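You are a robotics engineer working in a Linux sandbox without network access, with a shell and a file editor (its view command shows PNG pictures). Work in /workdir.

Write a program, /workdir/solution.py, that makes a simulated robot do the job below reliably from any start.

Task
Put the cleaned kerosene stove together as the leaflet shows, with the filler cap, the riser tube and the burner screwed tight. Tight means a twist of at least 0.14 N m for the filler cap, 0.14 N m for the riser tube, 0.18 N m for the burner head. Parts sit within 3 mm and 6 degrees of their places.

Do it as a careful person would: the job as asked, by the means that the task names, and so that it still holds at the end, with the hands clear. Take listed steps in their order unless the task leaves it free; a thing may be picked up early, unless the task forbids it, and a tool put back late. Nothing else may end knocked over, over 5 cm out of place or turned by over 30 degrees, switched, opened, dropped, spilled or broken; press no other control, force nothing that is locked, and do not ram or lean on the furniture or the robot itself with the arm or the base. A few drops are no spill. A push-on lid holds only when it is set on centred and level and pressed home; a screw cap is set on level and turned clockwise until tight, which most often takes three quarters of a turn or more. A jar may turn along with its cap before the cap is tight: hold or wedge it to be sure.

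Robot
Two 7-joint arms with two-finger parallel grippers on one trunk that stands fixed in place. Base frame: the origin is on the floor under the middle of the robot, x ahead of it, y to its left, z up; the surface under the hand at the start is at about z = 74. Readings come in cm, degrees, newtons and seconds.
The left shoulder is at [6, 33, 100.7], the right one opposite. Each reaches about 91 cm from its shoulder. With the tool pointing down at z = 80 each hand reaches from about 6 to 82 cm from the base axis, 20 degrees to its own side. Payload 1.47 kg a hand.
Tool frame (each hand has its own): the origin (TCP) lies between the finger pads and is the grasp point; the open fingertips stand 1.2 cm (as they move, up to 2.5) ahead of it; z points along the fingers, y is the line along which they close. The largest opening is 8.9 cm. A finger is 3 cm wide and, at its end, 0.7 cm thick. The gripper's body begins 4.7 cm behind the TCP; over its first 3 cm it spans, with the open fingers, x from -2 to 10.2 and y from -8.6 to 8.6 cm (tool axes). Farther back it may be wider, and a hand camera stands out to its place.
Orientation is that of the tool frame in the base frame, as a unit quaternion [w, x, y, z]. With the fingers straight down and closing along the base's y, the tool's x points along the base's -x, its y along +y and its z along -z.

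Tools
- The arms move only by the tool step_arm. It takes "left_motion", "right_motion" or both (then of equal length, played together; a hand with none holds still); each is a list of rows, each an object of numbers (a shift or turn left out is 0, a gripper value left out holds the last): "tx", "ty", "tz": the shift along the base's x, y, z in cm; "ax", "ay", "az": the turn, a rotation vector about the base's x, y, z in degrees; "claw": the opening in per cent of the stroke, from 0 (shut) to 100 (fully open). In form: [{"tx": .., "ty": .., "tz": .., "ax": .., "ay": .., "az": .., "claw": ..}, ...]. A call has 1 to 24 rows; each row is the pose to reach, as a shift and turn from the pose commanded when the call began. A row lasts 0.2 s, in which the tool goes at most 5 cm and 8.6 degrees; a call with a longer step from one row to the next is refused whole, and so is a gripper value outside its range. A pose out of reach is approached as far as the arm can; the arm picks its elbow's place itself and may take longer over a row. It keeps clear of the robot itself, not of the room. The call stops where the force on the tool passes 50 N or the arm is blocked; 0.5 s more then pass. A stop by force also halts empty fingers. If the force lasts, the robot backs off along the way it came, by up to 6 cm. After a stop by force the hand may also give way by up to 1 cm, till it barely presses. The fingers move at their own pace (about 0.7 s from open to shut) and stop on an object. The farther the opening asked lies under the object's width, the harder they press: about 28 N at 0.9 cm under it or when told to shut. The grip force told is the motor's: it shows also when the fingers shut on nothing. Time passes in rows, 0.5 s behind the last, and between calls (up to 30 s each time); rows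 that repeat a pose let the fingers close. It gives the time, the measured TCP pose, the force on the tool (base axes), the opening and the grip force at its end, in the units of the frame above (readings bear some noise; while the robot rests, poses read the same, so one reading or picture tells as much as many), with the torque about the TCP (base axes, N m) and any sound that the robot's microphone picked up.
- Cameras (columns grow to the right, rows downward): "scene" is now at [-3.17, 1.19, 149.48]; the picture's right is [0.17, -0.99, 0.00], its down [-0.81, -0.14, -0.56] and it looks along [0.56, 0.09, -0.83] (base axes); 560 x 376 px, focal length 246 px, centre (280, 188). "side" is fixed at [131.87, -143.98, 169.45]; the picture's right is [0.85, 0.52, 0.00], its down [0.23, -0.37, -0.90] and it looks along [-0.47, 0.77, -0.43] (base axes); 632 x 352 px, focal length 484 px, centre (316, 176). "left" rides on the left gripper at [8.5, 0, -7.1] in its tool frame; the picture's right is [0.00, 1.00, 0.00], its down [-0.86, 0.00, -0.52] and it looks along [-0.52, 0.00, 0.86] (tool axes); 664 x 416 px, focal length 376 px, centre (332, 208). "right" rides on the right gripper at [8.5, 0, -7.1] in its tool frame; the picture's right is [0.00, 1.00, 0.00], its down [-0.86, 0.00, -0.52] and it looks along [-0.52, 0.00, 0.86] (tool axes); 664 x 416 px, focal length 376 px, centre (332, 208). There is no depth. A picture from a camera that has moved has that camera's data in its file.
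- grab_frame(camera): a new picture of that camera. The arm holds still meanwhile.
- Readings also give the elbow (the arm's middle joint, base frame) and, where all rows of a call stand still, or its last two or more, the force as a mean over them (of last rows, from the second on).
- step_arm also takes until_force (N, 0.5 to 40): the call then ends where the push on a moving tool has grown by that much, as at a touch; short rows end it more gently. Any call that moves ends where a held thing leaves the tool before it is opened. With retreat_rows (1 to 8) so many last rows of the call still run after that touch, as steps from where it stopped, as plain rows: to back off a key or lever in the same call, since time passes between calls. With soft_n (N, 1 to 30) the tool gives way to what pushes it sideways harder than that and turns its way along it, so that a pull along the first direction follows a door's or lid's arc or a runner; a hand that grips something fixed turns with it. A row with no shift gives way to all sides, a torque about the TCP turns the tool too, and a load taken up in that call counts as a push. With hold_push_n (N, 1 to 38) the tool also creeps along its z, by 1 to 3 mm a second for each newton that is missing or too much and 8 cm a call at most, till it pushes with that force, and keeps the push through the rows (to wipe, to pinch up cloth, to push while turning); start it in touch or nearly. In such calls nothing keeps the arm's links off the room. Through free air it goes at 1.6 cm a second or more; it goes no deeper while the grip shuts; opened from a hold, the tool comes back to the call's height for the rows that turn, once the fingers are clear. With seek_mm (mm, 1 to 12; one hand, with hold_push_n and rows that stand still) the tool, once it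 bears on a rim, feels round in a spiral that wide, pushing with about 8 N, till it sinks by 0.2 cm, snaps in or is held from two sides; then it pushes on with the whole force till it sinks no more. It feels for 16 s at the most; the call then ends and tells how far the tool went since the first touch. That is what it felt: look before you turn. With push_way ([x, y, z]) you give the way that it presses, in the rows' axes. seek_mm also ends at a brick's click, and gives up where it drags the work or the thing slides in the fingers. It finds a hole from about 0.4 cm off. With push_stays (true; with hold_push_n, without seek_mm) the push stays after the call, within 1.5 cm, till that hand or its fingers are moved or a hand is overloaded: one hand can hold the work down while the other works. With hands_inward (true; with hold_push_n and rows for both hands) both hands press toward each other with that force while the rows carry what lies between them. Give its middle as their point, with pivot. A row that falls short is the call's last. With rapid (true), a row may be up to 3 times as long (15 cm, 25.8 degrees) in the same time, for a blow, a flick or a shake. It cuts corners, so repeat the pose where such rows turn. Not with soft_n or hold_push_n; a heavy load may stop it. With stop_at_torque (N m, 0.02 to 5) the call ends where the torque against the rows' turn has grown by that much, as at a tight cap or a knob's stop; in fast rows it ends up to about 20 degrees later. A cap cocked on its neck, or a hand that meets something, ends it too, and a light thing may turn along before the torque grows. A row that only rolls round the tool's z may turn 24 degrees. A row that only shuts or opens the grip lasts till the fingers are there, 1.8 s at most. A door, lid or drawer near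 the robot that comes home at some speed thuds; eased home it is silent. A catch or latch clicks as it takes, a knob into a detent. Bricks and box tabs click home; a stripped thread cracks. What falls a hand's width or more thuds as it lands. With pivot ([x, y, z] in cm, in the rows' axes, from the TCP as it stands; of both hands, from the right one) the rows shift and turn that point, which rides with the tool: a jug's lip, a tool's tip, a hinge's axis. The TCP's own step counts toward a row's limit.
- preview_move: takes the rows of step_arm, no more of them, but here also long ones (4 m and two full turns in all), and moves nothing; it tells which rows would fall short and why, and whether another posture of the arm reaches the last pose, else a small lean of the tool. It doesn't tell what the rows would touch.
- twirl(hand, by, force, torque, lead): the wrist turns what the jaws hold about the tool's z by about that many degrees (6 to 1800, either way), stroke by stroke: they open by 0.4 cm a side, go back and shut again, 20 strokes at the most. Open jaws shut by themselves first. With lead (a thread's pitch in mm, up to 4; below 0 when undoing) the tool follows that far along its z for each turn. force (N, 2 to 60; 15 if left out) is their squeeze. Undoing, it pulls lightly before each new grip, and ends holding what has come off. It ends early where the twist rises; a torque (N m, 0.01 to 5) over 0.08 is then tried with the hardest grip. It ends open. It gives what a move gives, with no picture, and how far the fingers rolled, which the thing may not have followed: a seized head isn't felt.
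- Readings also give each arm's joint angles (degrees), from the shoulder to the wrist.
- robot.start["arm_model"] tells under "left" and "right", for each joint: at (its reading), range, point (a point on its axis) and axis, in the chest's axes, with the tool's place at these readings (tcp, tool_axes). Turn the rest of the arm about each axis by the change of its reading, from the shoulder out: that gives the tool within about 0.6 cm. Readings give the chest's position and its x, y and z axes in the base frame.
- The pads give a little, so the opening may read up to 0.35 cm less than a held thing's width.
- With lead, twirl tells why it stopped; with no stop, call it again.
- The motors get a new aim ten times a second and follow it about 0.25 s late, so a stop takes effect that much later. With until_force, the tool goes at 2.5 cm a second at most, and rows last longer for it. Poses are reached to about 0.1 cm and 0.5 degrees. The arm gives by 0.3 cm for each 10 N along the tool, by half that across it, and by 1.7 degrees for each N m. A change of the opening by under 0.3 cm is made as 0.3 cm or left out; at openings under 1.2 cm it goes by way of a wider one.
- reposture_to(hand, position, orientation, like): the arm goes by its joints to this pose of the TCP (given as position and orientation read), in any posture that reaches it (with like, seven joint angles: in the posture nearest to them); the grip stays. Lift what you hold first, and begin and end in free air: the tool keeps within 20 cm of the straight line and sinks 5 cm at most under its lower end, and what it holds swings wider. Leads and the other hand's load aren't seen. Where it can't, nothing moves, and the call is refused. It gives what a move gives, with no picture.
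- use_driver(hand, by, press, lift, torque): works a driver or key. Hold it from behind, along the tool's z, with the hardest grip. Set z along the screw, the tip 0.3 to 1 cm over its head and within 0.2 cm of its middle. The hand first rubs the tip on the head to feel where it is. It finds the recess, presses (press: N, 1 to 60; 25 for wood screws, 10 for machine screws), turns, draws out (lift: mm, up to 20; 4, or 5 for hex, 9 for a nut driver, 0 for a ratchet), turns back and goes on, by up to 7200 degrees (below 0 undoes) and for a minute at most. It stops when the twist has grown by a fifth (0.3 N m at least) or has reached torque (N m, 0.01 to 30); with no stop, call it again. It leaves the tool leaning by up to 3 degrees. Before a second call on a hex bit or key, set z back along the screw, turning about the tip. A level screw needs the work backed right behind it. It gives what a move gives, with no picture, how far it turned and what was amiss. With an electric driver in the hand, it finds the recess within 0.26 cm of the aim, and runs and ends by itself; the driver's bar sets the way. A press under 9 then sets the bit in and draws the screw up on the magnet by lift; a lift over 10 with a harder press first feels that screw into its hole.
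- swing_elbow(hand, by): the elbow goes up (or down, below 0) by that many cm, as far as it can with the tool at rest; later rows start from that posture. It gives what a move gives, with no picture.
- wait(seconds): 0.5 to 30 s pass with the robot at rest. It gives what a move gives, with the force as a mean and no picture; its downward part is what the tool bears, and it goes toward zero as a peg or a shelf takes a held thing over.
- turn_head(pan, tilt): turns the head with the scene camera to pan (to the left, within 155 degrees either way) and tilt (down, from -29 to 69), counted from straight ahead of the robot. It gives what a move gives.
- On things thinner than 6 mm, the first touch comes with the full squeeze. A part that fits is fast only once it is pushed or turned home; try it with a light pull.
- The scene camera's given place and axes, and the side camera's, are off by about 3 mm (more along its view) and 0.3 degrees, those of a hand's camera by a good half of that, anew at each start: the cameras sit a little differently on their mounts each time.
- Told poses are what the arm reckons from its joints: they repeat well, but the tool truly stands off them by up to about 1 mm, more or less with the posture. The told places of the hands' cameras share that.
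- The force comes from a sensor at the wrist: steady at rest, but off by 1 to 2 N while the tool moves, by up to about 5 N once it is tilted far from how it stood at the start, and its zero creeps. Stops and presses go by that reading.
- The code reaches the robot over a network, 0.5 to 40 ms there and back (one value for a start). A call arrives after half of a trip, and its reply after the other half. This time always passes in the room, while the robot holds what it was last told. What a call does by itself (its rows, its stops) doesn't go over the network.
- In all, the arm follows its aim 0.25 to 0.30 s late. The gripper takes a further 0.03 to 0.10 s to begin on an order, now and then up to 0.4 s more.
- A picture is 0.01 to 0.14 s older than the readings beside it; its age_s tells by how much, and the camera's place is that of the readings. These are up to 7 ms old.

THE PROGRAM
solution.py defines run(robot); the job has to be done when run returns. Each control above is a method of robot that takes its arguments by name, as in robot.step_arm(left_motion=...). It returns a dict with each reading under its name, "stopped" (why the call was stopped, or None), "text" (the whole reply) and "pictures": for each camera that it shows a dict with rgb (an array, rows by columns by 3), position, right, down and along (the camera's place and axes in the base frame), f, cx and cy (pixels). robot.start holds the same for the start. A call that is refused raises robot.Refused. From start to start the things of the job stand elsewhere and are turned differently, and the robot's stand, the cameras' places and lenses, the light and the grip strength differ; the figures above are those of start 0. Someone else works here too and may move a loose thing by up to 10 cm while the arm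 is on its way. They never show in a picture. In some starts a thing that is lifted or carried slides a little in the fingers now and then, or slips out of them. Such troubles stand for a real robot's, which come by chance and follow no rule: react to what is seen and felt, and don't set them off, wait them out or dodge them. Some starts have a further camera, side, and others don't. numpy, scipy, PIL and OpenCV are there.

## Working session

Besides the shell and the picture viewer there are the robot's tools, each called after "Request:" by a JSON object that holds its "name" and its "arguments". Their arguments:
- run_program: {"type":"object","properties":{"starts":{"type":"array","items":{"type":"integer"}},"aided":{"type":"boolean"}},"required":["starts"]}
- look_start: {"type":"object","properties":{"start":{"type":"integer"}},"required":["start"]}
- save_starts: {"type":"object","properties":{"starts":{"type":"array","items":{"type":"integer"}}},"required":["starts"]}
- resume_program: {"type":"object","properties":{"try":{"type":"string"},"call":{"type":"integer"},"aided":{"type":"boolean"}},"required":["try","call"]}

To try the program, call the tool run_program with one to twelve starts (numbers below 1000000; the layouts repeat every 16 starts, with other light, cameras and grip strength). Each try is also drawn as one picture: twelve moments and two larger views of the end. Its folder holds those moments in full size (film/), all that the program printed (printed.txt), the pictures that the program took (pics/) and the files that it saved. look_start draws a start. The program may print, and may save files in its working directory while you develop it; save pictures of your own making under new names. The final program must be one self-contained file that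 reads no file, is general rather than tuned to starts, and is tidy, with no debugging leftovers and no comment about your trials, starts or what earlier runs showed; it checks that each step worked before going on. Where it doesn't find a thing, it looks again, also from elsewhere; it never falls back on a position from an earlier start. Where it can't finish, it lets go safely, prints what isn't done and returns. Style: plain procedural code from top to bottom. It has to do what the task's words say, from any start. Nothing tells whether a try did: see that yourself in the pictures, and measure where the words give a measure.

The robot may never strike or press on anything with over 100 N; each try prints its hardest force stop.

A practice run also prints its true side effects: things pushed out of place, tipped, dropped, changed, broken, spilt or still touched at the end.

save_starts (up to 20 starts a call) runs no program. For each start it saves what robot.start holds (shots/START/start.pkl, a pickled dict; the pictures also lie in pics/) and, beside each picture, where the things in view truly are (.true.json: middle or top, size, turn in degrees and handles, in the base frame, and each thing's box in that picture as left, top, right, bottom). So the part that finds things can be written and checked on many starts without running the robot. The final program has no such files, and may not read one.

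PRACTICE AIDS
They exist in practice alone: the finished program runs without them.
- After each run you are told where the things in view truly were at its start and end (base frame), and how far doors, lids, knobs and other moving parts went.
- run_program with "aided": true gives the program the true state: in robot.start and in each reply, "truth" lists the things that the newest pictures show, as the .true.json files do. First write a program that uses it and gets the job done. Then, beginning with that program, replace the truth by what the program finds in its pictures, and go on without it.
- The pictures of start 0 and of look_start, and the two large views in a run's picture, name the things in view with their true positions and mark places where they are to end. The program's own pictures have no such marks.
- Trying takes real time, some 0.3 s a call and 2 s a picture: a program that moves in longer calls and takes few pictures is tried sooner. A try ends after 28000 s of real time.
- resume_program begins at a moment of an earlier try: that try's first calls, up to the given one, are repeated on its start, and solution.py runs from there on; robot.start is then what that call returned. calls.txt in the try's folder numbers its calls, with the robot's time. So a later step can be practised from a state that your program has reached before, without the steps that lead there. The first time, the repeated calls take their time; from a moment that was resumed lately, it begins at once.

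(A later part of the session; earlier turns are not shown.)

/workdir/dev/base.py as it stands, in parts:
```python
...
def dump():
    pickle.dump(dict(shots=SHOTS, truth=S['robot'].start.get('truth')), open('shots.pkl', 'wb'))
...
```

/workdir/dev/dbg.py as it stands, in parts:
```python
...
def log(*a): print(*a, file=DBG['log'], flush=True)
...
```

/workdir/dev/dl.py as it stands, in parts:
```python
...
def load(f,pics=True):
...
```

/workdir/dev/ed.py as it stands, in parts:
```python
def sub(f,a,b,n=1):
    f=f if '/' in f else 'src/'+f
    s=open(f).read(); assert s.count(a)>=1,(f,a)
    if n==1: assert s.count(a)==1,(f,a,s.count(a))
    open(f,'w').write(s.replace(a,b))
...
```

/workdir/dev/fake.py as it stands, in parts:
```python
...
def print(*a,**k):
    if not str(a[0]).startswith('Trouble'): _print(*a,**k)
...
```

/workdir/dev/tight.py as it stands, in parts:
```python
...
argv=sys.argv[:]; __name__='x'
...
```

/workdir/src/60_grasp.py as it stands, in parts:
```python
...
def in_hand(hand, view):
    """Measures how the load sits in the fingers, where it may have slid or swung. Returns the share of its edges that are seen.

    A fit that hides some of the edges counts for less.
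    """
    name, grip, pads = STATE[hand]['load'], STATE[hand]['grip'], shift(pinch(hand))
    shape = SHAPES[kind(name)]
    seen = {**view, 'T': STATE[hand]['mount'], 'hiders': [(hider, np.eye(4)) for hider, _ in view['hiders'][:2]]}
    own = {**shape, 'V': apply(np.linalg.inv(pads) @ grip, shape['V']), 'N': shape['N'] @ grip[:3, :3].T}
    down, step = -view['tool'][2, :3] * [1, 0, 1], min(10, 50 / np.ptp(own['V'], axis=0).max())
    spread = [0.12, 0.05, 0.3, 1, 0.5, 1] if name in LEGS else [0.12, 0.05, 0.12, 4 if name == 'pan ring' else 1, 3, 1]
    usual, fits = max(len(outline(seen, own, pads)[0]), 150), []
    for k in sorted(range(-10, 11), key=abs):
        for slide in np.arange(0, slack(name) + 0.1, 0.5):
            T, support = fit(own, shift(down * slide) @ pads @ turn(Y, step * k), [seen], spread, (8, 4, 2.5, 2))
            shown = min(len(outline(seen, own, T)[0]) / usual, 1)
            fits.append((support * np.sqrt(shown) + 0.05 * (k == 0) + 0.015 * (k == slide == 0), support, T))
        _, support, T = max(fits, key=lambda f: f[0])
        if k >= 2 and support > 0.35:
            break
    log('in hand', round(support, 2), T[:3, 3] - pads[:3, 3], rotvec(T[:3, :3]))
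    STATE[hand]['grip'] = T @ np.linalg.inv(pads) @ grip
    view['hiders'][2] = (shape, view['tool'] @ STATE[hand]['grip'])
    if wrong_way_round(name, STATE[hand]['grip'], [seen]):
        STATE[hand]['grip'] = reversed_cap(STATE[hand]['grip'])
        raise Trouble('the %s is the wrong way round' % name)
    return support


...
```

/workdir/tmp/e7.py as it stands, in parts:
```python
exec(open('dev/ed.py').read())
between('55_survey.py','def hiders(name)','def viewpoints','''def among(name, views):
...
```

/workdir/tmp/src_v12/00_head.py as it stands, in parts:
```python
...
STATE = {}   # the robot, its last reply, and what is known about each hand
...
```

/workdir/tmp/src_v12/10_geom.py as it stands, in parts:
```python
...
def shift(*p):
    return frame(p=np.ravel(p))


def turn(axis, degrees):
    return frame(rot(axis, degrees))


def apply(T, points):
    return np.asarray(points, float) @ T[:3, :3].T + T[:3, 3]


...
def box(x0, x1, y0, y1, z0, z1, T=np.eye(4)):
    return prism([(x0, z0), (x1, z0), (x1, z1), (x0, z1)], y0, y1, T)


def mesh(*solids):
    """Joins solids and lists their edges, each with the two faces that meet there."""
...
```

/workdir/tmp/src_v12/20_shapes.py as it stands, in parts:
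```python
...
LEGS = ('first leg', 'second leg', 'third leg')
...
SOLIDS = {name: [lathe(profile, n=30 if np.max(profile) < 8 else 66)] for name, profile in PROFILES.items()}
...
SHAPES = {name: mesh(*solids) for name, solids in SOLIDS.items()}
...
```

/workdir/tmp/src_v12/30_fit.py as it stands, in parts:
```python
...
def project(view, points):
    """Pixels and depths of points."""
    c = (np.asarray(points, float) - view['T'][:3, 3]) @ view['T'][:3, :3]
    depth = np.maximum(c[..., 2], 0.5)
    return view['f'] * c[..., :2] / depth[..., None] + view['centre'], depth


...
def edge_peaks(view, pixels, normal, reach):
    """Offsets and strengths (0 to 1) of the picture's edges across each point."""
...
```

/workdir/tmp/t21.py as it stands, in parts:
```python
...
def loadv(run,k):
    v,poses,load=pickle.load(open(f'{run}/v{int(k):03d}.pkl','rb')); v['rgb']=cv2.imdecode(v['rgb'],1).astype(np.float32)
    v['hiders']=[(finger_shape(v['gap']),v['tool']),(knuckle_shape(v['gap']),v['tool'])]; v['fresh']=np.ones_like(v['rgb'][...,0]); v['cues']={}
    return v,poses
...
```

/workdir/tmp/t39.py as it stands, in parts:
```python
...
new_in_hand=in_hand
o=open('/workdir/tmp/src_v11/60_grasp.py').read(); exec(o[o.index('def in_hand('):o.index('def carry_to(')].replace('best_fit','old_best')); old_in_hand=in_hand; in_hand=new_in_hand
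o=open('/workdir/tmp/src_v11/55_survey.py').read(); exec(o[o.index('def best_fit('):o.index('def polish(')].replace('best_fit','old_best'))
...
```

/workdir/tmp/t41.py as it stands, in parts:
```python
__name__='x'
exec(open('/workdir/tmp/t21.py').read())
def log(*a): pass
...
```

View /workdir/tmp/a.png

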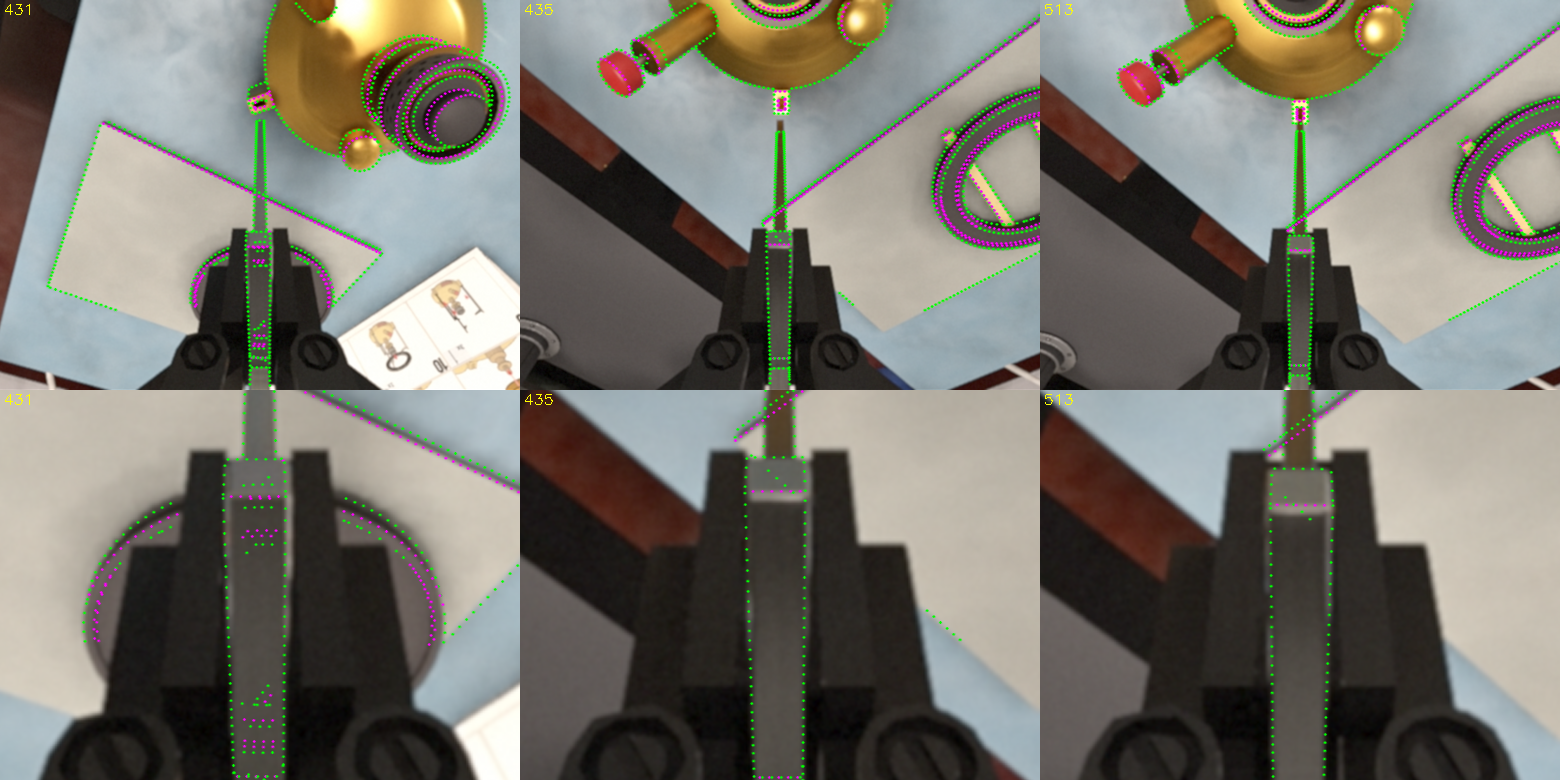

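```bash
cd /workdir && export OMP_NUM_THREADS=1 && python3 dev/show.py 038_start194 "431:(332,130,36)" "435:(332,130,36)" "513:(332,130,36)" "431:raw:(332,130,36)" "435:raw:(332,130,36)" "513:raw:(332,130,36)"; cat src/30_fit.py; cat tmp/t21.py; cat tmp/tight0.txt | tail -20
```

```text
# ------------------------------------------------------- fitting shapes to edges
# A view is a picture with its camera's pose 'T', with the shapes that may hide something
# in it, 'hiders', as (mesh, pose) pairs, and with a mask of the pixels whose edges count, 'fresh'.


def project(view, points):
    """Pixels and depths of points."""
    c = (np.asarray(points, float) - view['T'][:3, 3]) @ view['T'][:3, :3]
    depth = np.maximum(c[..., 2], 0.5)
    return view['f'] * c[..., :2] / depth[..., None] + view['centre'], depth


def rays(view, pixels):
    d = (np.asarray(pixels, float) - view['centre']) / view['f']
    return np.concatenate([d, np.ones_like(d[..., :1])], -1) @ view['T'][:3, :3].T


def on_level(view, pixels, z):
    """Where the rays through pixels meet the height z."""
    d, eye = rays(view, pixels), view['T'][:3, 3]
    return eye + d * ((z - eye[2]) / np.minimum(d[..., 2:], -1e-3))


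def inside(view, pixels, margin=2):
    h, w = view['rgb'].shape[:2]
    return ((pixels >= margin) & (pixels <= np.array([w, h]) - 1 - margin)).all(-1)


def sample(image, pixels):
    u = np.asarray(pixels, np.float32)
    flat = u.reshape(len(u), -1, 2)
    out = cv2.remap(image, flat, None, cv2.INTER_LINEAR, borderMode=cv2.BORDER_REPLICATE)
    return out.reshape(u.shape[:-1] + image.shape[2:])


def facing(view, shape, T):
    eye = apply(np.linalg.inv(T), view['T'][:3, 3])
    return ((eye - shape['V'][shape['F'][:, 0]]) * shape['N']).sum(1) > 0


def covered(view, shapes, pixels, depth):
    """Which of the pixels show one of the shapes nearer than the given depth."""
    hit = np.zeros(len(pixels), bool)
    for shape, T in shapes if len(pixels) else ():
        u, d = project(view, apply(T, shape['V']))
        F = shape['F'][facing(view, shape, T)]
        F = F[(u[F].max(1) > pixels.min(0)).all(1) & (u[F].min(1) < pixels.max(0)).all(1) & (d[F].min(1) > 0.5)]
        corners = np.dstack([u[F], np.ones(F.shape)])
        solid = np.abs(np.linalg.det(corners)) > 1e-4
        if solid.any():
            to_weights = np.linalg.inv(corners[solid]).transpose(2, 1, 0).astype(np.float32)
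            weights = np.c_[pixels, np.ones(len(pixels))].astype(np.float32) @ to_weights
            i, j = np.nonzero(weights.min(0) > -1e-4)
            nearness = (weights[:, i, j].T / d[F[solid]][j]).sum(1)
            hit[i[nearness * np.broadcast_to(depth, hit.shape)[i] > 1]] = True
    return hit


def outline(view, shape, T, spacing=3.0, rim=False):
    """Points on the shape's visible edges, or on its silhouette alone (rim).

    Returns their own coordinates, their pixels, the outward normals, and which lie on a contour.
    """
    front = facing(view, shape, T)
    E = shape['E']
    contour = front[E[:, 2]] != front[E[:, 3]]
    use = contour | (shape['sharp'] & front[E[:, 2]] & (not rim))
    E, contour = E[use], contour[use]
    E = np.where(front[E[:, 2:3]], E, E[:, [1, 0, 3, 2]])
    u, _ = project(view, apply(T, shape['V']))
    along = u[E[:, 1]] - u[E[:, 0]]
    length = np.linalg.norm(along, axis=1) + 1e-9
    ends = np.cumsum(length)
    at = np.arange(spacing / 2, ends[-1], max(spacing, ends[-1] / 1500))
    k = np.searchsorted(ends, at)
    back = ((ends[k] - at) / length[k])[:, None]
    own = shape['V'][E[k, 0]] * back + shape['V'][E[k, 1]] * (1 - back)
    normal = along[k, ::-1] * [-1, 1] / length[k, None]
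    pixels, depth = project(view, apply(T, own))
    seen = inside(view, pixels, 3)
    seen[seen] = ~covered(view, [(shape, T)], (pixels + 0.3 * normal * contour[k, None])[seen], depth[seen] - 0.12)
    if rim:
        seen[seen] = ~covered(view, [(shape, T)], (pixels + 1.5 * normal)[seen], 1e3)
    for side in (-2, 2):
        seen[seen] = ~covered(view, view['hiders'], (pixels + side * normal)[seen], depth[seen])
    return own[seen], pixels[seen], normal[seen], contour[k][seen]


def edge_peaks(view, pixels, normal, reach):
    """Offsets and strengths (0 to 1) of the picture's edges across each point."""
    s = np.arange(-reach - 1, reach + 1.01, 0.5)
    line = pixels[:, None] + normal[:, None] * s[:, None]
    side = normal[:, None, ::-1] * [-1, 1]
    strip = sum(sample(view['rgb'], line + k * side) for k in (-1, 0, 1)) / 3
    step = strip[:, 2:] - strip[:, :-2]
    grey = step.mean(2, keepdims=True)
    slope = np.sqrt(grey[..., 0] ** 2 + ((step - grey) ** 2).sum(2))
    a, b, c = slope[:, :-2], slope[:, 1:-1], slope[:, 2:]
    peak = (b > a) & (b >= c)
    offset = s[2:-2] + np.where(peak, 0.25 * (a - c) / np.minimum(a - 2 * b + c, -1e-6), 0)
    contrast = (b / (3.0 + 0.05 * strip[:, 2:-2].mean(2))) ** 2
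    return offset, peak * sample(view['fresh'], line[:, 2:-2]) * contrast / (1 + contrast) * np.sqrt(b / (b.max(1, keepdims=True) + 1e-6))


def fit(shape, T, views, spread, reach=(6, 3, 2), prior=None, rim=False):
    """Moves the shape (if None, each view's own) onto the edges in the views.

    spread says how far it may be from the prior pose: cm along and degrees about
    that pose's own axes. Returns the pose and the share of its edges that are seen.
    """
    prior = T if prior is None else prior
    stiffness = np.diag(1 / np.r_[spread[:3], np.radians(spread[3:])] ** 2)
    support = 0.0
    for far in reach:
        found = []
        for view in views:
            own, pixels, normal, contour = outline(view, shape or view['shape'], T, rim=rim)
            if len(own):
                found.append((view, own, pixels, normal, np.where(contour, 1, 0.5), *edge_peaks(view, pixels, normal, far)))
        if not found:
            return T, 0.0
        for width in np.geomspace(far * 0.6, max(far * 0.2, 0.6), 6):
            away = np.r_[(T[:3, 3] - prior[:3, 3]) @ prior[:3, :3], np.radians(rotvec(prior[:3, :3].T @ T[:3, :3]))]
            A, b, agree, total = stiffness.copy(), -stiffness @ away, 0.0, 0.0
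            for view, own, pixels, normal, weight, offset, strength in found:
                P = apply(T, own)
                u, depth = project(view, P)
                miss = offset - ((u - pixels) * normal).sum(1)[:, None]
                w = strength * np.exp(-0.5 * (miss / width) ** 2)
                mass = w.sum(1)
                g = np.c_[view['f'] * normal, -((u - view['centre']) * normal).sum(1)] / depth[:, None]
                g = g @ view['T'][:3, :3].T
                J = np.c_[g @ prior[:3, :3], np.cross(P - T[:3, 3], g) @ prior[:3, :3]]
                trust = 0.2 * weight / (mass + 0.25)
                A += J.T @ (J * (trust * mass)[:, None])
                b += J.T @ (trust * (w * miss).sum(1))
                agree, total = agree + weight @ w.max(1), total + weight.sum()
            d = np.linalg.solve(A, b)
            T = frame(cv2.Rodrigues(prior[:3, :3] @ d[3:])[0] @ T[:3, :3], T[:3, 3] + prior[:3, :3] @ d[:3])
            support = agree / max(total, 20)
    return T, support

exec(open('/workdir/dev/data.py').read())
import re
STATE.update(fallen={},left={'load':None},right={'load':None})
def loadv(run,k):
    v,poses,load=pickle.load(open(f'{run}/v{int(k):03d}.pkl','rb')); v['rgb']=cv2.imdecode(v['rgb'],1).astype(np.float32)
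    v['hiders']=[(finger_shape(v['gap']),v['tool']),(knuckle_shape(v['gap']),v['tool'])]; v['fresh']=np.ones_like(v['rgb'][...,0]); v['cues']={}
    return v,poses
if __name__=='__main__':
  for run in sorted(glob.glob('/workdir/runs/03[23]_start*')):
    L=open(run+'/log.txt').read().split('\n'); looks=[]; on=False
    for l in L:
        m=re.match(r'(\d+) look',l)
        if m: looks.append(m[1])
        on|='surveyed' in l
        m=re.match(r'  seen (filler cap|spirit cup)',l)
        if m and on:
            name=m[1]; (a,_),(b,P)=loadv(run,looks[-2]),loadv(run,looks[-1]); POSES.clear(); POSES.update(P); T=P[name]
            F=T@shift(2*middle(name))@turn(X,180)
            r=[refit(name,Q,[a,b]) for Q in (T,F)]
            lk=[likeness(name,[a,b],apply(Q,middle(name))[None],Q[None,:3,:3],1)[0] for Q,_ in r]
            print(run[-12:],looks[-1],name,round(angle(T[:3,2],Z)),'support',np.round([x[1] for x in r],2),'like',np.round(lk,2),'FLIP'*bool(r[1][1]>r[0][1]))
layout 0 0
0 pump plunger [62.5 25.5 75.2] tilt 90 near 7.7 tank 11s
0 first leg [39.6 34.4 75. ] tilt 90 near 0.8 rack 2s
layout 1 20
1 riser tube [ 37.1 -11.3  75.3] tilt 90 near 1.7 burner head 19s
1 riser tube [ 44.4 -11.4  76.1] tilt 90 near 3.3 tank 20s
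1 flame ring [43.8 -9.5 74.9] tilt 0 near 0.4 tank 23s
1 first leg [66.8 29.5 75. ] tilt 90 near 1.8 rack 2s
layout 2 40
2 filler cap [ 44.  -24.5  76.2] tilt 90 near 0.8 flame cap 19s
2 riser tube [35.9  7.  75.3] tilt 90 near 2.1 tank 16s
2 second leg [47.1 23.5 75. ] tilt 90 near 1.5 rack 2s
layout 3 60
3 filler cap [54.7  0.3 74.8] tilt 180 near 0.6 tank 16s
```

View /workdir/tmp/a.png

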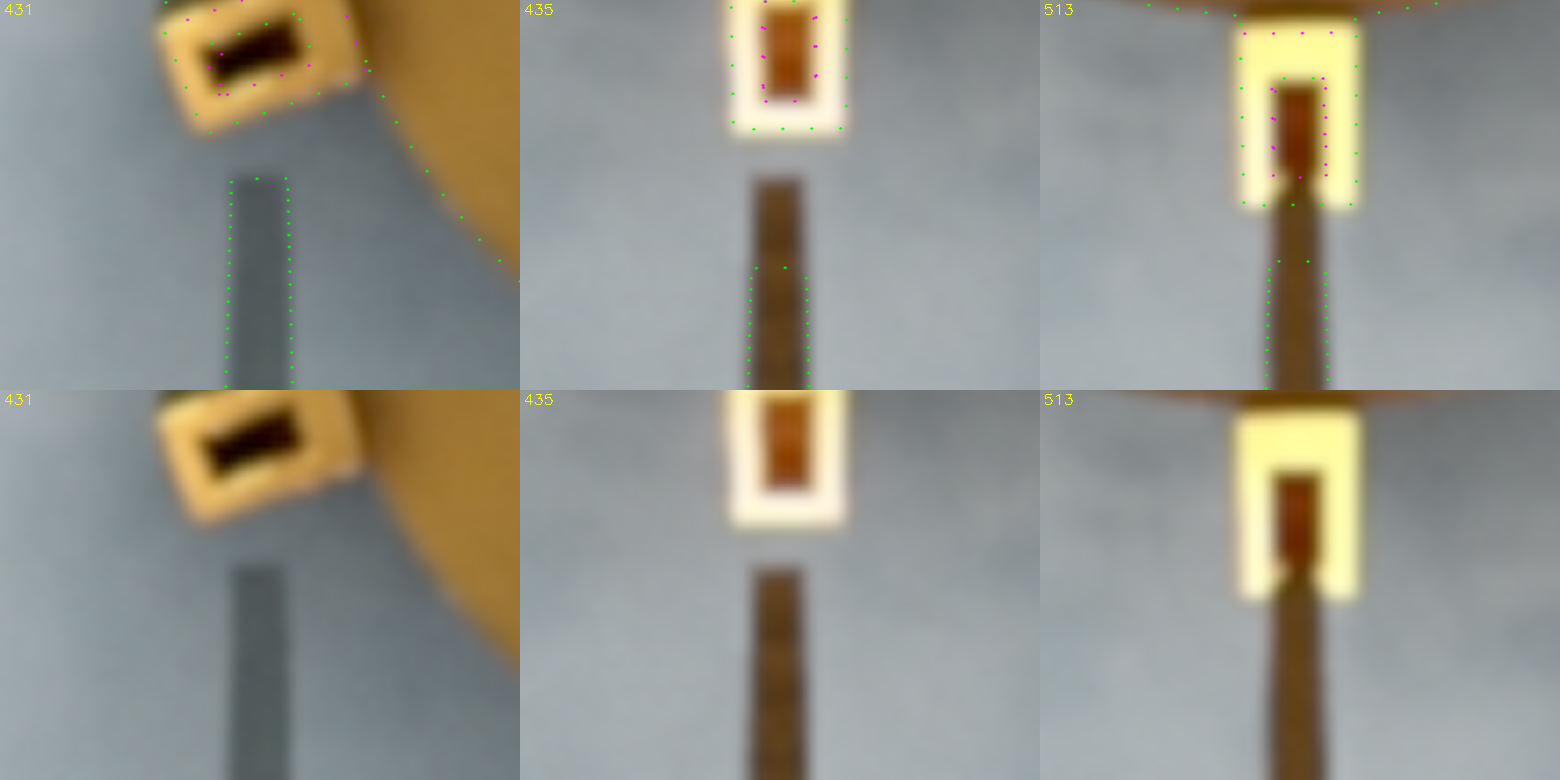

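```bash
cd /workdir && export OMP_NUM_THREADS=1 && cat > tmp/t46.py <<'E'
import glob,re,os,numpy as np
n=0;tot={}
for run in sorted(glob.glob('/workdir/runs/0[23]*_start*')):
    if not os.path.exists(run+'/log.txt'): continue
    name=None;look=None
    for l in open(run+'/log.txt'):
        m=re.match(r'took (.*) True',l)
        if m: name=m[1]
        m=re.match(r'(\d+) look',l)
        if m: look=m[1]
        m=re.match(r'in hand ([\d.]+) \[(.*?)\] \[(.*?)\]',l)
        if m and name:
            p=np.array(m[2].split(),float); r=np.array(m[3].split(),float); tot[name[-3:]]=tot.get(name[-3:],0)+1
            if 'leg' in name and (abs(r[1])>1 or abs(p[2])>.35): print(run[-12:],look,name,m[1],p,r,os.path.exists(f'{run}/v{int(look):03d}.pkl'))
print(tot)
E
python3 tmp/t46.py
```

```text
/021_start11 49 first leg 0.74 [-0.   -0.01  0.02] [-0.11  1.19 -0.01] True
s/021_start7 43 first leg 0.69 [-0.02  0.    0.03] [-0.14  2.02  0.02] True
s/021_start7 69 first leg 0.7 [-0.07  0.    0.47] [-0.07 -3.29  0.02] True
s/022_start7 76 second leg 0.73 [ 0.02 -0.01  0.37] [-0.04 -0.13  0.24] True
s/022_start8 75 second leg 0.66 [0.01 0.   0.38] [-0.11 -0.27 -0.44] True
/023_start16 468 second leg 0.69 [-0.04  0.01  0.49] [ 0.07 -0.24 -0.02] True
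/025_start21 447 second leg 0.71 [ 0.05 -0.01  0.37] [ 0.07 -0.21  0.22] True
/025_start22 477 second leg 0.7 [0.02 0.   0.56] [ 0.01 -0.33 -0.2 ] True
/027_start48 684 second leg 0.42 [-0.25 -0.06  0.64] [-1.89 -3.85  1.12] True
/027_start48 811 third leg 0.61 [-0.38  0.    0.46] [ 0.73 -0.03  0.27] True
/030_start48 266 third leg 0.66 [ 1.42 -0.14  2.19] [ 0.07 -0.08  0.07] True
/030_start50 45 first leg 0.7 [ 0.02 -0.01  0.6 ] [-0.1  -0.05  0.08] True
/030_start50 236 second leg 0.58 [0.01 0.01 3.07] [ 0.11 -0.06 -0.28] True
/030_start50 350 third leg 0.59 [-0.98 -0.01 -0.28] [-1.01 -4.65  0.16] True
/030_start52 75 first leg 0.58 [-0.09  0.01  0.56] [ 0.08 -0.2   0.15] True
/030_start52 176 second leg 0.45 [-0.03  0.01 -0.63] [-0.02 -0.03  0.13] True
/030_start53 47 first leg 0.72 [-0.03  0.    0.61] [ 0.05 -0.01 -0.12] True
/030_start53 167 second leg 0.71 [0.72 0.01 0.55] [-0.03  0.19 -0.04] True
/030_start53 211 third leg 0.56 [0.02 0.02 4.18] [-0.23 -2.67  0.24] True
/030_start56 276 third leg 0.69 [-0.05 -0.    0.04] [0.02 2.42 0.09] True
/030_start61 216 second leg 0.64 [ 0.   -0.01  0.42] [ 0.01 -0.38  0.6 ] True
/030_start61 293 third leg 0.66 [-0.08 -0.01 -0.79] [0.03 5.4  0.3 ] True
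031_start112 484 second leg 0.67 [-0.06  0.01  0.51] [ 0.03 -0.25 -0.66] True
031_start112 509 third leg 0.66 [-0.1  -0.01  0.66] [-0.24  0.18  0.48] True
031_start116 457 second leg 0.72 [ 0.07 -0.01  0.46] [-0.21  0.01 -0.13] True
031_start121 579 third leg 0.69 [0.21 0.   0.42] [-0.19 -0.16 -0.32] True
031_start125 507 third leg 0.66 [0.04 0.   0.38] [ 0.05 -0.26 -0.02] True
032_start129 813 third leg 0.77 [ 0.35 -0.    0.45] [ 0.01 -2.52  0.08] True
032_start133 319 first leg 0.81 [-0.   -0.    0.38] [-0.    0.03  0.08] True
032_start135 635 third leg 0.72 [-0.01  0.    3.25] [ 0.01  0.06 -0.05] True
032_start143 587 third leg 0.64 [ 0.02 -0.01  0.45] [-0.07 -0.01  0.26] True
037_start171 440 first leg 0.68 [-0.02 -0.01  0.5 ] [-0.05 -0.06  0.22] True
037_start173 520 third leg 0.65 [-0.   -0.    0.49] [ 0.09 -0.24 -0.01] True
038_start189 493 first leg 0.74 [ 0.03 -0.01  0.5 ] [-0.05  0.08  0.19] True
038_start194 435 first leg 0.69 [-0.17 -0.    0.06] [ 0.02 -2.35  0.09] True
038_start195 518 second leg 0.7 [-0.01  0.01  0.45] [ 0.24 -0.21  0.56] True
038_start195 522 second leg 0.67 [ 0.   -0.    0.48] [0.   0.   0.12] True
038_start197 534 first leg 0.73 [-0.    0.    0.47] [ 0.06 -0.07  0.39] True
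{'leg': 358, 'ing': 185, 'cap': 235, 'ger': 127, 'ube': 115, 'cup': 99, 'ead': 97}
```

```bash
cd /workdir && export OMP_NUM_THREADS=1 && cat > tmp/t47.py <<'E'
__name__='x'
exec(open('/workdir/tmp/t21.py').read())
import os
def end_shown(view,V):
    u=project(view,V)[0]; top=u[u[:,1]<u[:,1].min()+1].mean(0)
    return edge_peaks(view,top[None],np.array([[0,-1.]]),1.5)[1].max(),top
rows=[]
for run in sorted(glob.glob('/workdir/runs/0[23]*_start*')):
    if not os.path.exists(run+'/log.txt'): continue
    name=None;look_=None
    for l in open(run+'/log.txt'):
        m=re.match(r'took (.*) True',l)
        if m: name=m[1]
        m=re.match(r'(\d+) look',l)
        if m: look_=m[1]
        m=re.match(r'in hand ([\d.]+) \[(.*?)\] \[(.*?)\]',l)
        if m and name and 'leg' in name:
            try: v,P=loadv(run,look_)
            except Exception as e: continue
            G=np.linalg.inv(v['tool'])@P[name]
            s,top=end_shown(v,apply(P[name],SHAPES['leg']['V']))
            rows.append((run,look_,name,s,G[2,2],top))
            if s<0.5 and G[2,2]<-.7: print(run[-12:],look_,name,m[1],m[2],'|',m[3],'end',round(s,2),top.round(),round(G[2,2],2))
print(len(rows),np.percentile([r[3] for r in rows if r[4]<-.7],[5,10,25,50])); pickle.dump(rows,open('tmp/leg_inhand.pkl','wb'))
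E
python3 tmp/t47.py
```

```text
/022_start12 47 first leg 0.74 -0.04 -0.    0.12 | -0.05 -0.09  0.   end 0.0 [331. 134.] -1.0
/025_start17 456 first leg 0.7 -0.02  0.    0.06 |  0.   -0.11  0.01 end 0.0 [331. 132.] -1.0
/027_start48 568 first leg 0.65  0.02 -0.01 -0.03 | -0.2   0.07  0.09 end 0.1 [310. 225.] -1.0
/027_start48 765 third leg 0.67 -0.   -0.   -0.02 | -0.01 -0.06  0.09 end 0.0 [1586. -274.] -1.0
/027_start52 1288 third leg 0.71  0.   -0.01  0.   | -0.04 -0.02  0.   end 0.03 [342. 198.] -1.0
/027_start53 489 second leg 0.7  0.02 -0.01  0.01 | -0.11 -0.    0.25 end 0.16 [385. 251.] -1.0
/027_start53 567 third leg 0.69 -0.04  0.    0.31 | 0.1  0.13 0.1  end 0.0 [-206. -266.] -1.0
/030_start48 215 third leg 0.66 -0.05 -0.    0.03 | -0.09 -0.08  0.2  end 0.0 [1606. -280.] -1.0
/030_start50 45 first leg 0.7  0.02 -0.01  0.6  | -0.1  -0.05  0.08 end 0.0 [ 1961. -1423.] -1.0
/030_start50 232 second leg 0.58 -0.07 -0.01  0.07 | -0.26  0.01 -0.95 end 0.0 [331. 129.] -1.0
/030_start50 236 second leg 0.58 0.01 0.01 3.07 |  0.11 -0.06 -0.28 end 0.0 [331. 114.] -1.0
/030_start50 366 third leg 0.66 -0.05 -0.01  0.14 |  0.48 -0.01 -0.33 end 0.01 [331. 130.] -1.0
/030_start50 370 third leg 0.63 -0.05 -0.    0.05 |  0.   -0.04  0.09 end 0.01 [331. 131.] -1.0
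/030_start52 47 first leg 0.63 -0.03 -0.01  0.03 | -0.   -0.06  0.39 end 0.0 [-1404. -3648.] -1.0
/030_start52 102 second leg 0.69  0.04 -0.01 -0.08 | -0.1   0.13  0.15 end 0.0 [524. 202.] -1.0
/030_start52 218 third leg 0.65  0.02 -0.01 -0.01 | -0.14  0.25  0.54 end 0.1 [218. 127.] -1.0
/030_start53 47 first leg 0.72 -0.03  0.    0.61 |  0.05 -0.01 -0.12 end 0.0 [  3724. -22235.] -1.0
/030_start53 115 second leg 0.67  0.04 -0.01 -0.03 |  0.08 -0.07  0.12 end 0.21 [386. 251.] -1.0
/030_start53 211 third leg 0.56 0.02 0.02 4.18 | -0.23 -2.67  0.24 end 0.07 [330. 121.] -1.0
/030_start53 215 third leg 0.62  0.04 -0.02  0.33 | -0.08 -0.11  0.47 end 0.0 [195. 150.] -1.0
/030_start61 46 first leg 0.52  0.02 -0.   -0.04 |  0.05 -0.04  0.19 end 0.0 [ 2117. -1510.] -1.0
032_start129 715 third leg 0.68 -0.   -0.01 -0.03 | -0.    0.09  0.09 end 0.0 [ 2357. -3037.] -1.0
032_start139 636 second leg 0.7  0.04  0.01 -0.02 |  0.13  0.   -0.35 end 0.46 [428. 238.] -1.0
038_start193 484 second leg 0.6 -0.01  0.01  0.01 |  0.05 -0.17 -0.14 end 0.0 [332. 130.] -1.0
038_start194 435 first leg 0.69 -0.17 -0.    0.06 |  0.02 -2.35  0.09 end 0.0 [332. 140.] -1.0
038_start194 470 first leg 0.59  0.08  0.   -0.13 |  0.06  0.2  -0.21 end 0.0 [332. 139.] -1.0
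038_start194 474 first leg 0.68 -0.05 -0.    0.04 | -0.01  0.02  0.17 end 0.08 [332. 139.] -1.0
038_start194 509 first leg 0.62  0.06  0.   -0.15 |  0.01  0.1  -0.16 end 0.01 [332. 139.] -1.0
038_start194 513 first leg 0.69 -0.02 -0.01  0.01 | -0.05 -0.06  1.07 end 0.03 [332. 139.] -1.0
038_start195 522 second leg 0.67  0.   -0.    0.48 | 0.   0.   0.12 end 0.0 [334. 129.] -1.0
358 [0.   0.68 0.93 0.96]
```

```bash
cd /workdir && export OMP_NUM_THREADS=1 && cat > tmp/t48.py <<'E'
__name__='x'
exec(open('/workdir/tmp/t21.py').read())
def end_shown(view,V):
    u=project(view,V)[0]; top=u[u[:,1]<u[:,1].min()+1].mean(0)
    return edge_peaks(view,top[None],np.array([[0,-1.]]),1.5)[1].max()
LOG=[]
def log(*a): LOG.append(a)
rows=[r for r in pickle.load(open('tmp/leg_inhand.pkl','rb')) if r[4]<-.7 and abs(r[5][0]-332)<8]
odd={('021_start7','43'),('021_start7','69'),('030_start56','276'),('030_start61','293'),('032_start129','813'),('030_start50','350'),('038_start194','431')}
rows=[r for i,r in enumerate(rows) if r[3]<.5 or (r[0].split('/')[-1],r[1]) in odd or i%14==0]
plain=SHAPES['leg']; rng=np.random.default_rng(0)
variants={'plain':plain}
for n in (5,10): variants[n]=mesh(*SOLIDS['leg'],*[box(-0.3,0.3,-0.24,0.24,0,0.02)]*n)
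for run,k,name,s,_,top in rows:
    v,P=loadv(run,k); hand=v['hand']; G=np.linalg.inv(v['tool'])@P[name]; out=[]
    gap=lambda h:v['gap']
    for lab,sh in variants.items():
        SHAPES['leg']=sh; res=[]
        for sw in (0,1.3,-2.2):
            STATE[hand]={'load':name,'grip':shift(0,0,1)@turn(Y,sw)@shift(0,0,-1)@G,'mount':np.linalg.inv(v['tool'])@v['T']}
            w={**v,'hiders':v['hiders']+[None]}; sup=in_hand(hand,w); G2=STATE[hand]['grip']
            res.append(f"{(G2-G)[0,3]:5.2f}/{end_shown(v,apply(v['tool']@G2,plain['V'])):.1f}")
        out.append(' '.join(res)+f' s{sup:.2f}')
    print(run[-12:],k,' | '.join(out),flush=True)
E
timeout 570 python3 tmp/t48.py
```

```text
s/021_start0 46 -0.02/0.9  0.32/0.0 -0.52/0.0 s0.54 | -0.03/0.9  0.07/0.9 -0.10/0.9 s0.58 | -0.03/0.9  0.03/0.9 -0.10/0.9 s0.59
s/021_start5 73  0.00/1.0  0.34/0.1 -0.56/0.0 s0.60 | -0.02/1.0  0.04/1.0 -0.15/1.0 s0.61 | -0.01/1.0  0.03/1.0 -0.13/1.0 s0.60
s/021_start7 43 -0.12/1.0 -1.17/0.0 -0.61/0.3 s0.75 |  0.04/1.0 -1.17/0.0 -0.40/0.9 s0.71 |  0.07/1.0 -0.08/1.0 -0.40/0.9 s0.72
s/021_start7 69 -0.03/1.0 -0.46/0.0 -0.66/0.0 s0.70 | -0.02/1.0  0.39/1.0 -0.18/1.0 s0.62 | -0.01/1.0  0.24/1.0 -0.17/1.0 s0.64
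/022_start10 102  0.03/0.9  0.37/0.0 -0.60/0.0 s0.56 |  0.03/0.9  0.02/0.9 -0.59/0.0 s0.54 |  0.04/0.9  0.03/0.9 -0.17/0.9 s0.60
/022_start12 47 -0.06/0.0  0.29/1.0 -0.61/0.1 s0.78 |  0.12/1.0  0.30/1.0 -0.59/0.1 s0.73 |  0.27/1.0  0.31/1.0 -0.54/0.1 s0.70
s/022_start2 45  0.05/0.9  0.44/0.0 -0.58/0.0 s0.60 |  0.04/0.9  0.03/0.9 -0.62/0.0 s0.55 |  0.04/0.9  0.04/0.9 -0.63/0.0 s0.53
s/022_start8 75 -0.01/0.9  0.36/0.0 -0.57/0.1 s0.64 | -0.03/0.9 -0.03/0.9 -0.02/0.9 s0.68 | -0.03/0.9 -0.02/0.9 -0.00/0.9 s0.70
/023_start27 477 -0.01/0.9  0.32/0.0 -0.61/0.1 s0.60 | -0.00/0.9 -0.02/1.0  0.01/1.0 s0.67 | -0.00/0.9 -0.01/0.9  0.00/1.0 s0.69
/025_start17 456 -0.06/0.0  0.22/0.9 -0.58/0.0 s0.71 |  0.15/0.9  0.22/0.9 -0.57/0.0 s0.68 |  0.16/0.9  0.21/0.9 -0.53/0.0 s0.67
/025_start20 454 -0.00/1.0  0.36/0.0  0.06/1.0 s0.66 | -0.01/1.0 -0.03/1.0  0.01/1.0 s0.69 | -0.01/1.0 -0.02/0.9  0.00/1.0 s0.71
/025_start22 473  0.01/1.0  0.36/0.0  0.08/1.0 s0.75 | -0.01/1.0 -0.02/1.0  0.01/1.0 s0.77 | -0.01/1.0 -0.01/1.0  0.00/1.0 s0.78
/025_start35 531  0.00/1.0  0.35/0.0  0.08/1.0 s0.69 | -0.00/1.0  0.03/1.0  0.01/1.0 s0.71 | -0.01/1.0  0.01/1.0 -0.14/1.0 s0.69
/027_start49 733 -0.02/1.0  0.42/1.0 -0.53/0.0 s0.56 | -0.09/1.0  0.49/1.0 -0.17/1.0 s0.61 | -0.08/1.0 -0.14/1.0 -0.16/1.0 s0.63
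/027_start55 1001 -0.01/1.0  0.47/0.0 -0.62/0.3 s0.69 | -0.01/1.0 -0.03/1.0 -0.00/1.0 s0.74 | -0.01/1.0 -0.02/1.0 -0.01/1.0 s0.77
/030_start50 232 -0.05/0.0  0.28/0.0 -0.58/0.0 s0.57 | -0.07/0.0  0.26/0.0 -0.79/1.0 s0.60 | -0.08/0.0  0.26/0.0 -0.79/1.0 s0.62
/030_start50 236  0.01/0.0  0.42/0.0 -0.68/0.0 s0.58 |  0.01/0.0  0.41/0.0 -0.67/0.0 s0.61 |  0.01/0.0  0.45/0.0 -0.66/0.0 s0.63
/030_start50 366 -0.05/0.0 -0.34/1.0 -0.61/0.0 s0.67 | -0.31/1.0 -0.33/1.0 -0.30/1.0 s0.70 | -0.32/1.0 -0.32/1.0 -0.29/1.0 s0.72
/030_start50 370 -0.14/0.0 -0.32/1.0 -0.59/0.1 s0.62 | -0.27/1.0 -0.29/1.0 -0.31/1.0 s0.65 | -0.29/1.0 -0.27/1.0 -0.30/1.0 s0.67
/030_start52 71  0.05/0.6 -0.47/0.0 -0.64/0.0 s0.41 |  0.07/0.6  0.58/0.9 -0.55/0.0 s0.34 |  0.07/0.6  0.07/0.6  0.10/0.6 s0.35
/030_start53 211  0.08/0.1  0.44/1.0  0.12/0.0 s0.63 |  0.08/0.1  0.53/0.0  0.05/0.0 s0.66 |  0.08/0.1  0.53/0.0  0.05/0.0 s0.69
/030_start61 306 -0.04/1.0  0.27/0.0  0.02/1.0 s0.67 | -0.03/1.0 -0.05/1.0 -0.01/1.0 s0.69 | -0.02/1.0 -0.03/1.0 -0.01/1.0 s0.71
031_start118 423 -0.01/1.0  0.25/0.2 -0.68/0.1 s0.68 | -0.00/1.0  0.01/1.0 -0.66/0.1 s0.67 | -0.00/1.0 -0.00/1.0 -0.66/0.1 s0.67
031_start122 464 -0.00/1.0  0.35/0.0 -0.57/0.1 s0.62 |  0.02/1.0  0.08/1.0 -0.58/0.1 s0.59 |  0.01/1.0  0.08/1.0 -0.14/1.0 s0.65
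031_start126 501  0.00/1.0  0.44/1.0  0.08/1.0 s0.63 | -0.01/1.0  0.49/1.0 -0.07/1.0 s0.66 |  0.50/1.0 -0.02/1.0 -0.02/1.0 s0.68
032_start133 364  0.01/1.0  0.42/0.0  0.11/1.0 s0.74 |  0.00/1.0 -0.03/1.0 -0.04/1.0 s0.72 |  0.01/1.0 -0.02/1.0 -0.00/1.0 s0.74
032_start139 727 -0.04/0.0 -0.54/0.1 -0.58/0.1 s0.58 |  0.04/0.9  0.03/0.9 -0.52/0.1 s0.57 |  0.05/0.9  0.04/0.9 -0.56/0.1 s0.58
037_start173 459 -0.03/0.9 -0.43/0.0 -0.63/0.1 s0.44 | -0.01/0.9 -0.05/0.9 -0.59/0.1 s0.43 | -0.00/0.9 -0.02/0.9 -0.56/0.1 s0.42
038_start187 497  0.02/0.9  0.40/0.0 -0.47/0.0 s0.63 |  0.01/0.9 -0.03/0.9 -0.01/0.9 s0.68 |  0.01/0.9 -0.00/0.9  0.03/0.9 s0.71
038_start190 479  0.02/1.0  0.38/0.0  0.06/1.0 s0.69 |  0.03/1.0  0.52/1.0  0.04/1.0 s0.71 |  0.03/1.0  0.03/1.0 -0.11/1.0 s0.68
038_start193 450 -0.00/1.0  0.24/0.9 -0.59/0.0 s0.59 | -0.00/1.0  0.23/0.9 -0.22/1.0 s0.55 | -0.00/1.0  0.04/1.0 -0.36/1.0 s0.56
038_start193 484 -0.10/0.0  0.16/0.9 -0.64/0.2 s0.63 |  0.13/0.9  0.10/0.9 -0.61/0.2 s0.63 |  0.15/0.9  0.13/0.9 -0.60/0.2 s0.63
038_start194 431  0.02/0.8  0.34/0.0 -0.56/0.0 s0.65 |  0.03/0.8  0.01/0.8 -0.55/0.0 s0.63 |  0.03/0.8  0.02/0.7 -0.54/0.0 s0.61
038_start194 435  0.00/0.4  0.33/0.0  0.11/0.4 s0.70 |  0.09/0.4 -0.22/0.3  0.12/0.4 s0.69 |  0.10/0.4  0.84/1.0  0.12/0.4 s0.69
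038_start194 470  0.11/0.0  0.46/0.0  0.88/1.0 s0.63 |  0.12/0.0  0.64/0.8  0.60/0.8 s0.62 |  0.34/0.0  0.65/0.8  0.65/0.8 s0.63
038_start194 474 -0.01/0.1  0.32/0.0 -0.54/0.0 s0.64 | -0.05/0.0  0.64/1.0 -0.50/0.0 s0.63 | -0.09/0.0  0.64/1.0 -0.49/0.0 s0.62
038_start194 509  0.07/0.0  0.40/0.0 -0.47/0.0 s0.57 |  0.08/0.0  0.65/1.0  0.66/1.0 s0.62 |  0.07/0.0  0.65/1.0  0.68/1.0 s0.63
038_start194 513 -0.03/0.0  0.31/0.0 -0.50/0.0 s0.62 | -0.06/0.0  0.56/0.6 -0.49/0.0 s0.62 | -0.07/0.0  0.59/0.6 -0.46/0.0 s0.63
038_start194 594 -0.01/1.0 -0.44/0.0 -0.64/0.0 s0.67 | -0.01/1.0 -0.00/1.0 -0.63/0.0 s0.66 | -0.01/1.0 -0.01/1.0 -0.62/0.0 s0.65
038_start195 522  0.01/0.0  0.44/1.0 -0.58/0.0 s0.66 |  0.23/1.0  0.21/1.0 -0.21/1.0 s0.71 | -0.20/1.0 -0.23/1.0 -0.20/1.0 s0.73
```

```bash
cd /workdir && export OMP_NUM_THREADS=1 && python3 - <<'E'
exec(open('dev/ed.py').read())
sub('30_fit.py',"prior=None, rim=False):","prior=None, rim=False, focus=None):")
sub('30_fit.py',"""    that pose's own axes. Returns the pose and the share of its edges that are seen.
""","""    that pose's own axes. The edges round the shape's point focus count for more.
    Returns the pose and the share of its edges that are seen.
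""")
sub('30_fit.py',"""                found.append((view, own, pixels, normal, np.where(contour, 1, 0.5), *edge_peaks(view, pixels, normal, far)))
""","""                stress = 1 if focus is None else 1 + FG * (np.linalg.norm(own - focus, axis=1) < FR)
                found.append((view, own, pixels, normal, np.where(contour, 1, 0.5) * stress, *edge_peaks(view, pixels, normal, far)))
""")
sub('60_grasp.py',"""    usual, fits = max(""","""    foot = (np.linalg.inv(pads) @ grip)[:3, 3] if name in LEGS else None
    usual, fits = max(""")
sub('60_grasp.py',"[seen], spread, (8, 4, 2.5, 2))\n            shown","[seen], spread, (8, 4, 2.5, 2), focus=foot)\n            shown")
sub('60_grasp.py',"min(10, 50 / np.ptp(own['V']","min(10, FS / np.ptp(own['V']")
sub('60_grasp.py',"if k >= 2 and support","if k >= FK and support")
E
cat > tmp/t48.py <<'E'
import sys; av=sys.argv[:]
__name__='x'
exec(open('/workdir/tmp/t21.py').read())
def log(*a): pass
rows=[r for r in pickle.load(open('tmp/leg_inhand.pkl','rb')) if r[4]<-.7 and abs(r[5][0]-332)<8]
hard={('027_start49','733'),('031_start126','501'),('038_start190','479'),('030_start52','71'),('021_start7','69'),('038_start194','431'),('038_start193','450')}
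rows=[(r,0) for i,r in enumerate(rows) if r[3]>.5 and (i%16==3 or (r[0].split('/')[-1],r[1]) in hard)]+[(r,.65) for r in rows if '194' in r[0] and r[3]<.5]
for FG,FR,FS,FK in eval(av[1]):
    E=[];t0=time.time();S=[]
    for (run,k,name,s,_,top),true in rows:
        v,P=loadv(run,k); hand=v['hand']; G=np.linalg.inv(v['tool'])@P[name]; gap=lambda h:v['gap']; e=[]
        for sw in (0,1.3,-2.2):
            STATE[hand]={'load':name,'grip':shift(0,0,1)@turn(Y,sw+true*3.7)@shift(0,0,-1)@G,'mount':np.linalg.inv(v['tool'])@v['T']}
            S.append(in_hand(hand,{**v,'hiders':v['hiders']+[None]})); e.append((STATE[hand]['grip']-G)[0,3]-true)
        E.append(e)
    E=np.array(E); print(FG,FR,FS,FK,'n',len(E),'off>.15',(abs(E)>.15).sum(0),'off>.3',(abs(E)>.3).sum(0),'min support',round(min(S),2),f'{(time.time()-t0)/E.size:.1f}s',[(rows[i][0][0][-8:],rows[i][0][1],E[i].round(2).tolist()) for i in range(len(E)) if abs(E[i]).max()>.3],flush=True)
E
pkill -f dev/tight.py; (timeout 570 python3 tmp/t48.py "[(15,0.6,50,2),(15,0.6,30,3),(8,1.2,50,2)]" > tmp/o1.txt 2>&1 &) ; timeout 570 python3 tmp/t48.py "[(25,0.6,50,2),(15,1.2,50,2),(15,1.2,30,3)]"; cat tmp/o1.txt; tail -n +14 tmp/tight0.txt
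```

```text
25 0.6 50 2 n 31 off>.15 [ 7 20 14] off>.3 [ 7 18 10] min support 0.39 0.5s [('1_start0', '90', [0.03, 0.57, 0.43]), ('1_start7', '69', [-0.01, 0.39, -0.15]), ('2_start7', '76', [0.37, 0.37, 0.37]), ('_start17', '516', [0.42, 0.42, 0.42]), ('_start22', '477', [-0.03, 0.37, -0.71]), ('_start41', '446', [0.01, 0.68, 0.01]), ('_start49', '797', [0.01, 0.49, 0.01]), ('_start52', '71', [0.08, 0.6, 0.11]), ('_start53', '243', [-0.02, 0.7, -0.11]), ('start116', '461', [0.41, 0.41, -0.14]), ('start126', '501', [0.5, 0.49, -0.01]), ('start129', '605', [-0.14, 0.0, -0.36]), ('start133', '397', [0.49, 0.49, 0.49]), ('start143', '558', [0.02, 0.59, 0.37]), ('start174', '430', [0.35, 0.17, 0.18]), ('start189', '557', [0.01, 0.54, 0.01]), ('start192', '454', [0.03, 0.44, -0.29]), ('start193', '450', [0.01, 0.02, -0.37]), ('start194', '431', [0.03, 0.03, -0.41]), ('start194', '569', [0.08, 0.55, 0.08]), ('start194', '435', [0.15, 0.62, -0.54]), ('start194', '509', [0.39, 0.37, -0.09])]
15 1.2 50 2 n 31 off>.15 [ 7  4 20] off>.3 [ 6  2 18] min support 0.38 0.5s [('1_start0', '90', [0.04, 0.63, 0.06]), ('1_start7', '69', [-0.03, -0.22, -0.56]), ('2_start7', '76', [-0.76, 0.02, -0.67]), ('_start27', '422', [0.02, 0.03, -0.49]), ('_start17', '516', [-0.64, 0.03, -0.63]), ('_start22', '477', [-0.03, -0.03, -0.71]), ('start116', '461', [-0.01, -0.02, -0.66]), ('start129', '605', [-0.01, 0.07, -0.35]), ('start133', '397', [1.59, 0.01, -0.77]), ('start143', '558', [0.02, 0.01, -0.63]), ('start174', '430', [0.34, 0.02, -0.21]), ('start192', '454', [0.02, 0.02, -0.69]), ('start193', '450', [0.01, 0.02, -0.37]), ('start194', '431', [0.03, 0.02, -0.4]), ('start194', '569', [0.08, 0.07, -0.7]), ('start194', '435', [0.18, -0.48, -0.55]), ('start194', '470', [0.12, 0.14, -0.5]), ('start194',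 '474', [-0.12, 0.21, -0.75]), ('start194', '509', [-0.63, 0.06, -0.51]), ('start194', '513', [-0.84, -0.01, -1.16])]
15 1.2 30 3 n 31 off>.15 [ 2  5 16] off>.3 [ 1  3 14] min support 0.38 0.6s [('1_start0', '90', [0.04, 0.63, -0.13]), ('1_start7', '69', [-0.03, -0.03, -0.56]), ('_start27', '422', [0.02, 0.03, -0.49]), ('_start17', '516', [0.03, 0.04, -0.63]), ('_start22', '477', [-0.03, -0.03, -0.71]), ('start129', '605', [-0.01, -0.01, -0.35]), ('start143', '558', [0.02, -0.07, -0.63]), ('start192', '454', [0.02, -0.62, -0.69]), ('start193', '450', [0.01, 0.02, -0.37]), ('start194', '431', [0.03, 0.02, -0.4]), ('start194', '569', [0.08, 0.07, -0.7]), ('start194', '435', [0.18, 0.09, -0.55]), ('start194', '474', [-0.12, 0.21, -0.75]), ('start194', '509', [-0.0, 0.02, -0.51]), ('start194', '513', [-0.88, -0.89, -0.91])]
15 0.6 50 2 n 31 off>.15 [ 6 22 18] off>.3 [ 6 20 15] min support 0.36 0.5s [('1_start0', '90', [0.03, 0.58, -0.52]), ('1_start7', '69', [-0.01, 0.4, -0.15]), ('2_start7', '76', [0.37, 0.37, 0.37]), ('_start27', '422', [0.03, 0.04, -0.49]), ('_start17', '516', [0.41, 0.42, -0.65]), ('_start22', '477', [-0.03, 0.37, -0.71]), ('_start41', '446', [0.01, 0.45, 0.01]), ('_start49', '797', [0.01, 0.48, 0.01]), ('_start52', '71', [0.08, 0.73, 0.11]), ('_start53', '243', [-0.02, 0.48, -0.11]), ('start116', '461', [-0.01, 0.43, 0.41]), ('start126', '501', [0.5, 0.49, -0.01]), ('start133', '397', [0.49, 0.49, 0.5]), ('start143', '558', [0.02, 0.58, 0.37]), ('start174', '430', [0.33, 0.34, 0.05]), ('start189', '557', [0.01, 0.54, 0.02]), ('start190', '479', [0.03, 0.51, -0.11]), ('start192', '454', [0.03, 0.45, -0.59]), ('start193', '450', [0.0, 0.02, -0.36]), ('start194', '431', [0.03, 0.02, -0.55]), ('start194', '569', [0.08, 0.54, 0.08]), ('start194', '435', [0.15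, 0.62, -0.54]), ('start194', '470', [0.1, 0.15, -0.5]), ('start194', '474', [-0.12, 0.21, -0.75]), ('start194', '509', [0.38, 0.37, -0.51])]
15 0.6 30 3 n 31 off>.15 [ 6 21 11] off>.3 [ 6 18  9] min support 0.36 0.6s [('1_start0', '90', [0.03, 0.58, -0.52]), ('1_start7', '69', [-0.01, 0.4, -0.03]), ('2_start7', '76', [0.37, 0.37, 0.01]), ('_start17', '516', [0.41, 0.42, -0.65]), ('_start22', '477', [-0.03, 0.37, -0.03]), ('_start49', '797', [0.01, 0.48, 0.01]), ('_start52', '71', [0.08, 0.73, 0.11]), ('_start53', '243', [-0.02, 0.48, -0.11]), ('start116', '461', [-0.01, 0.43, -0.0]), ('start126', '501', [0.5, 0.49, -0.01]), ('start133', '397', [0.49, 0.49, 0.01]), ('start143', '558', [0.02, 0.58, 0.37]), ('start174', '430', [0.33, 0.34, 0.4]), ('start189', '557', [0.01, 0.54, 0.01]), ('start192', '454', [0.03, 0.45, -0.59]), ('start194', '569', [0.08, 0.54, -0.7]), ('start194', '435', [0.15, 0.62, -0.54]), ('start194', '474', [-0.12, 0.21, -0.75]), ('start194', '509', [0.38, 0.37, -0.51])]
3 filler cap [54.7  0.3 74.8] tilt 180 near 0.6 tank 16s
layout 4 80
4 riser tube [30.3  2.1 75.2] tilt 99 near 1.9 burner head 17s
```

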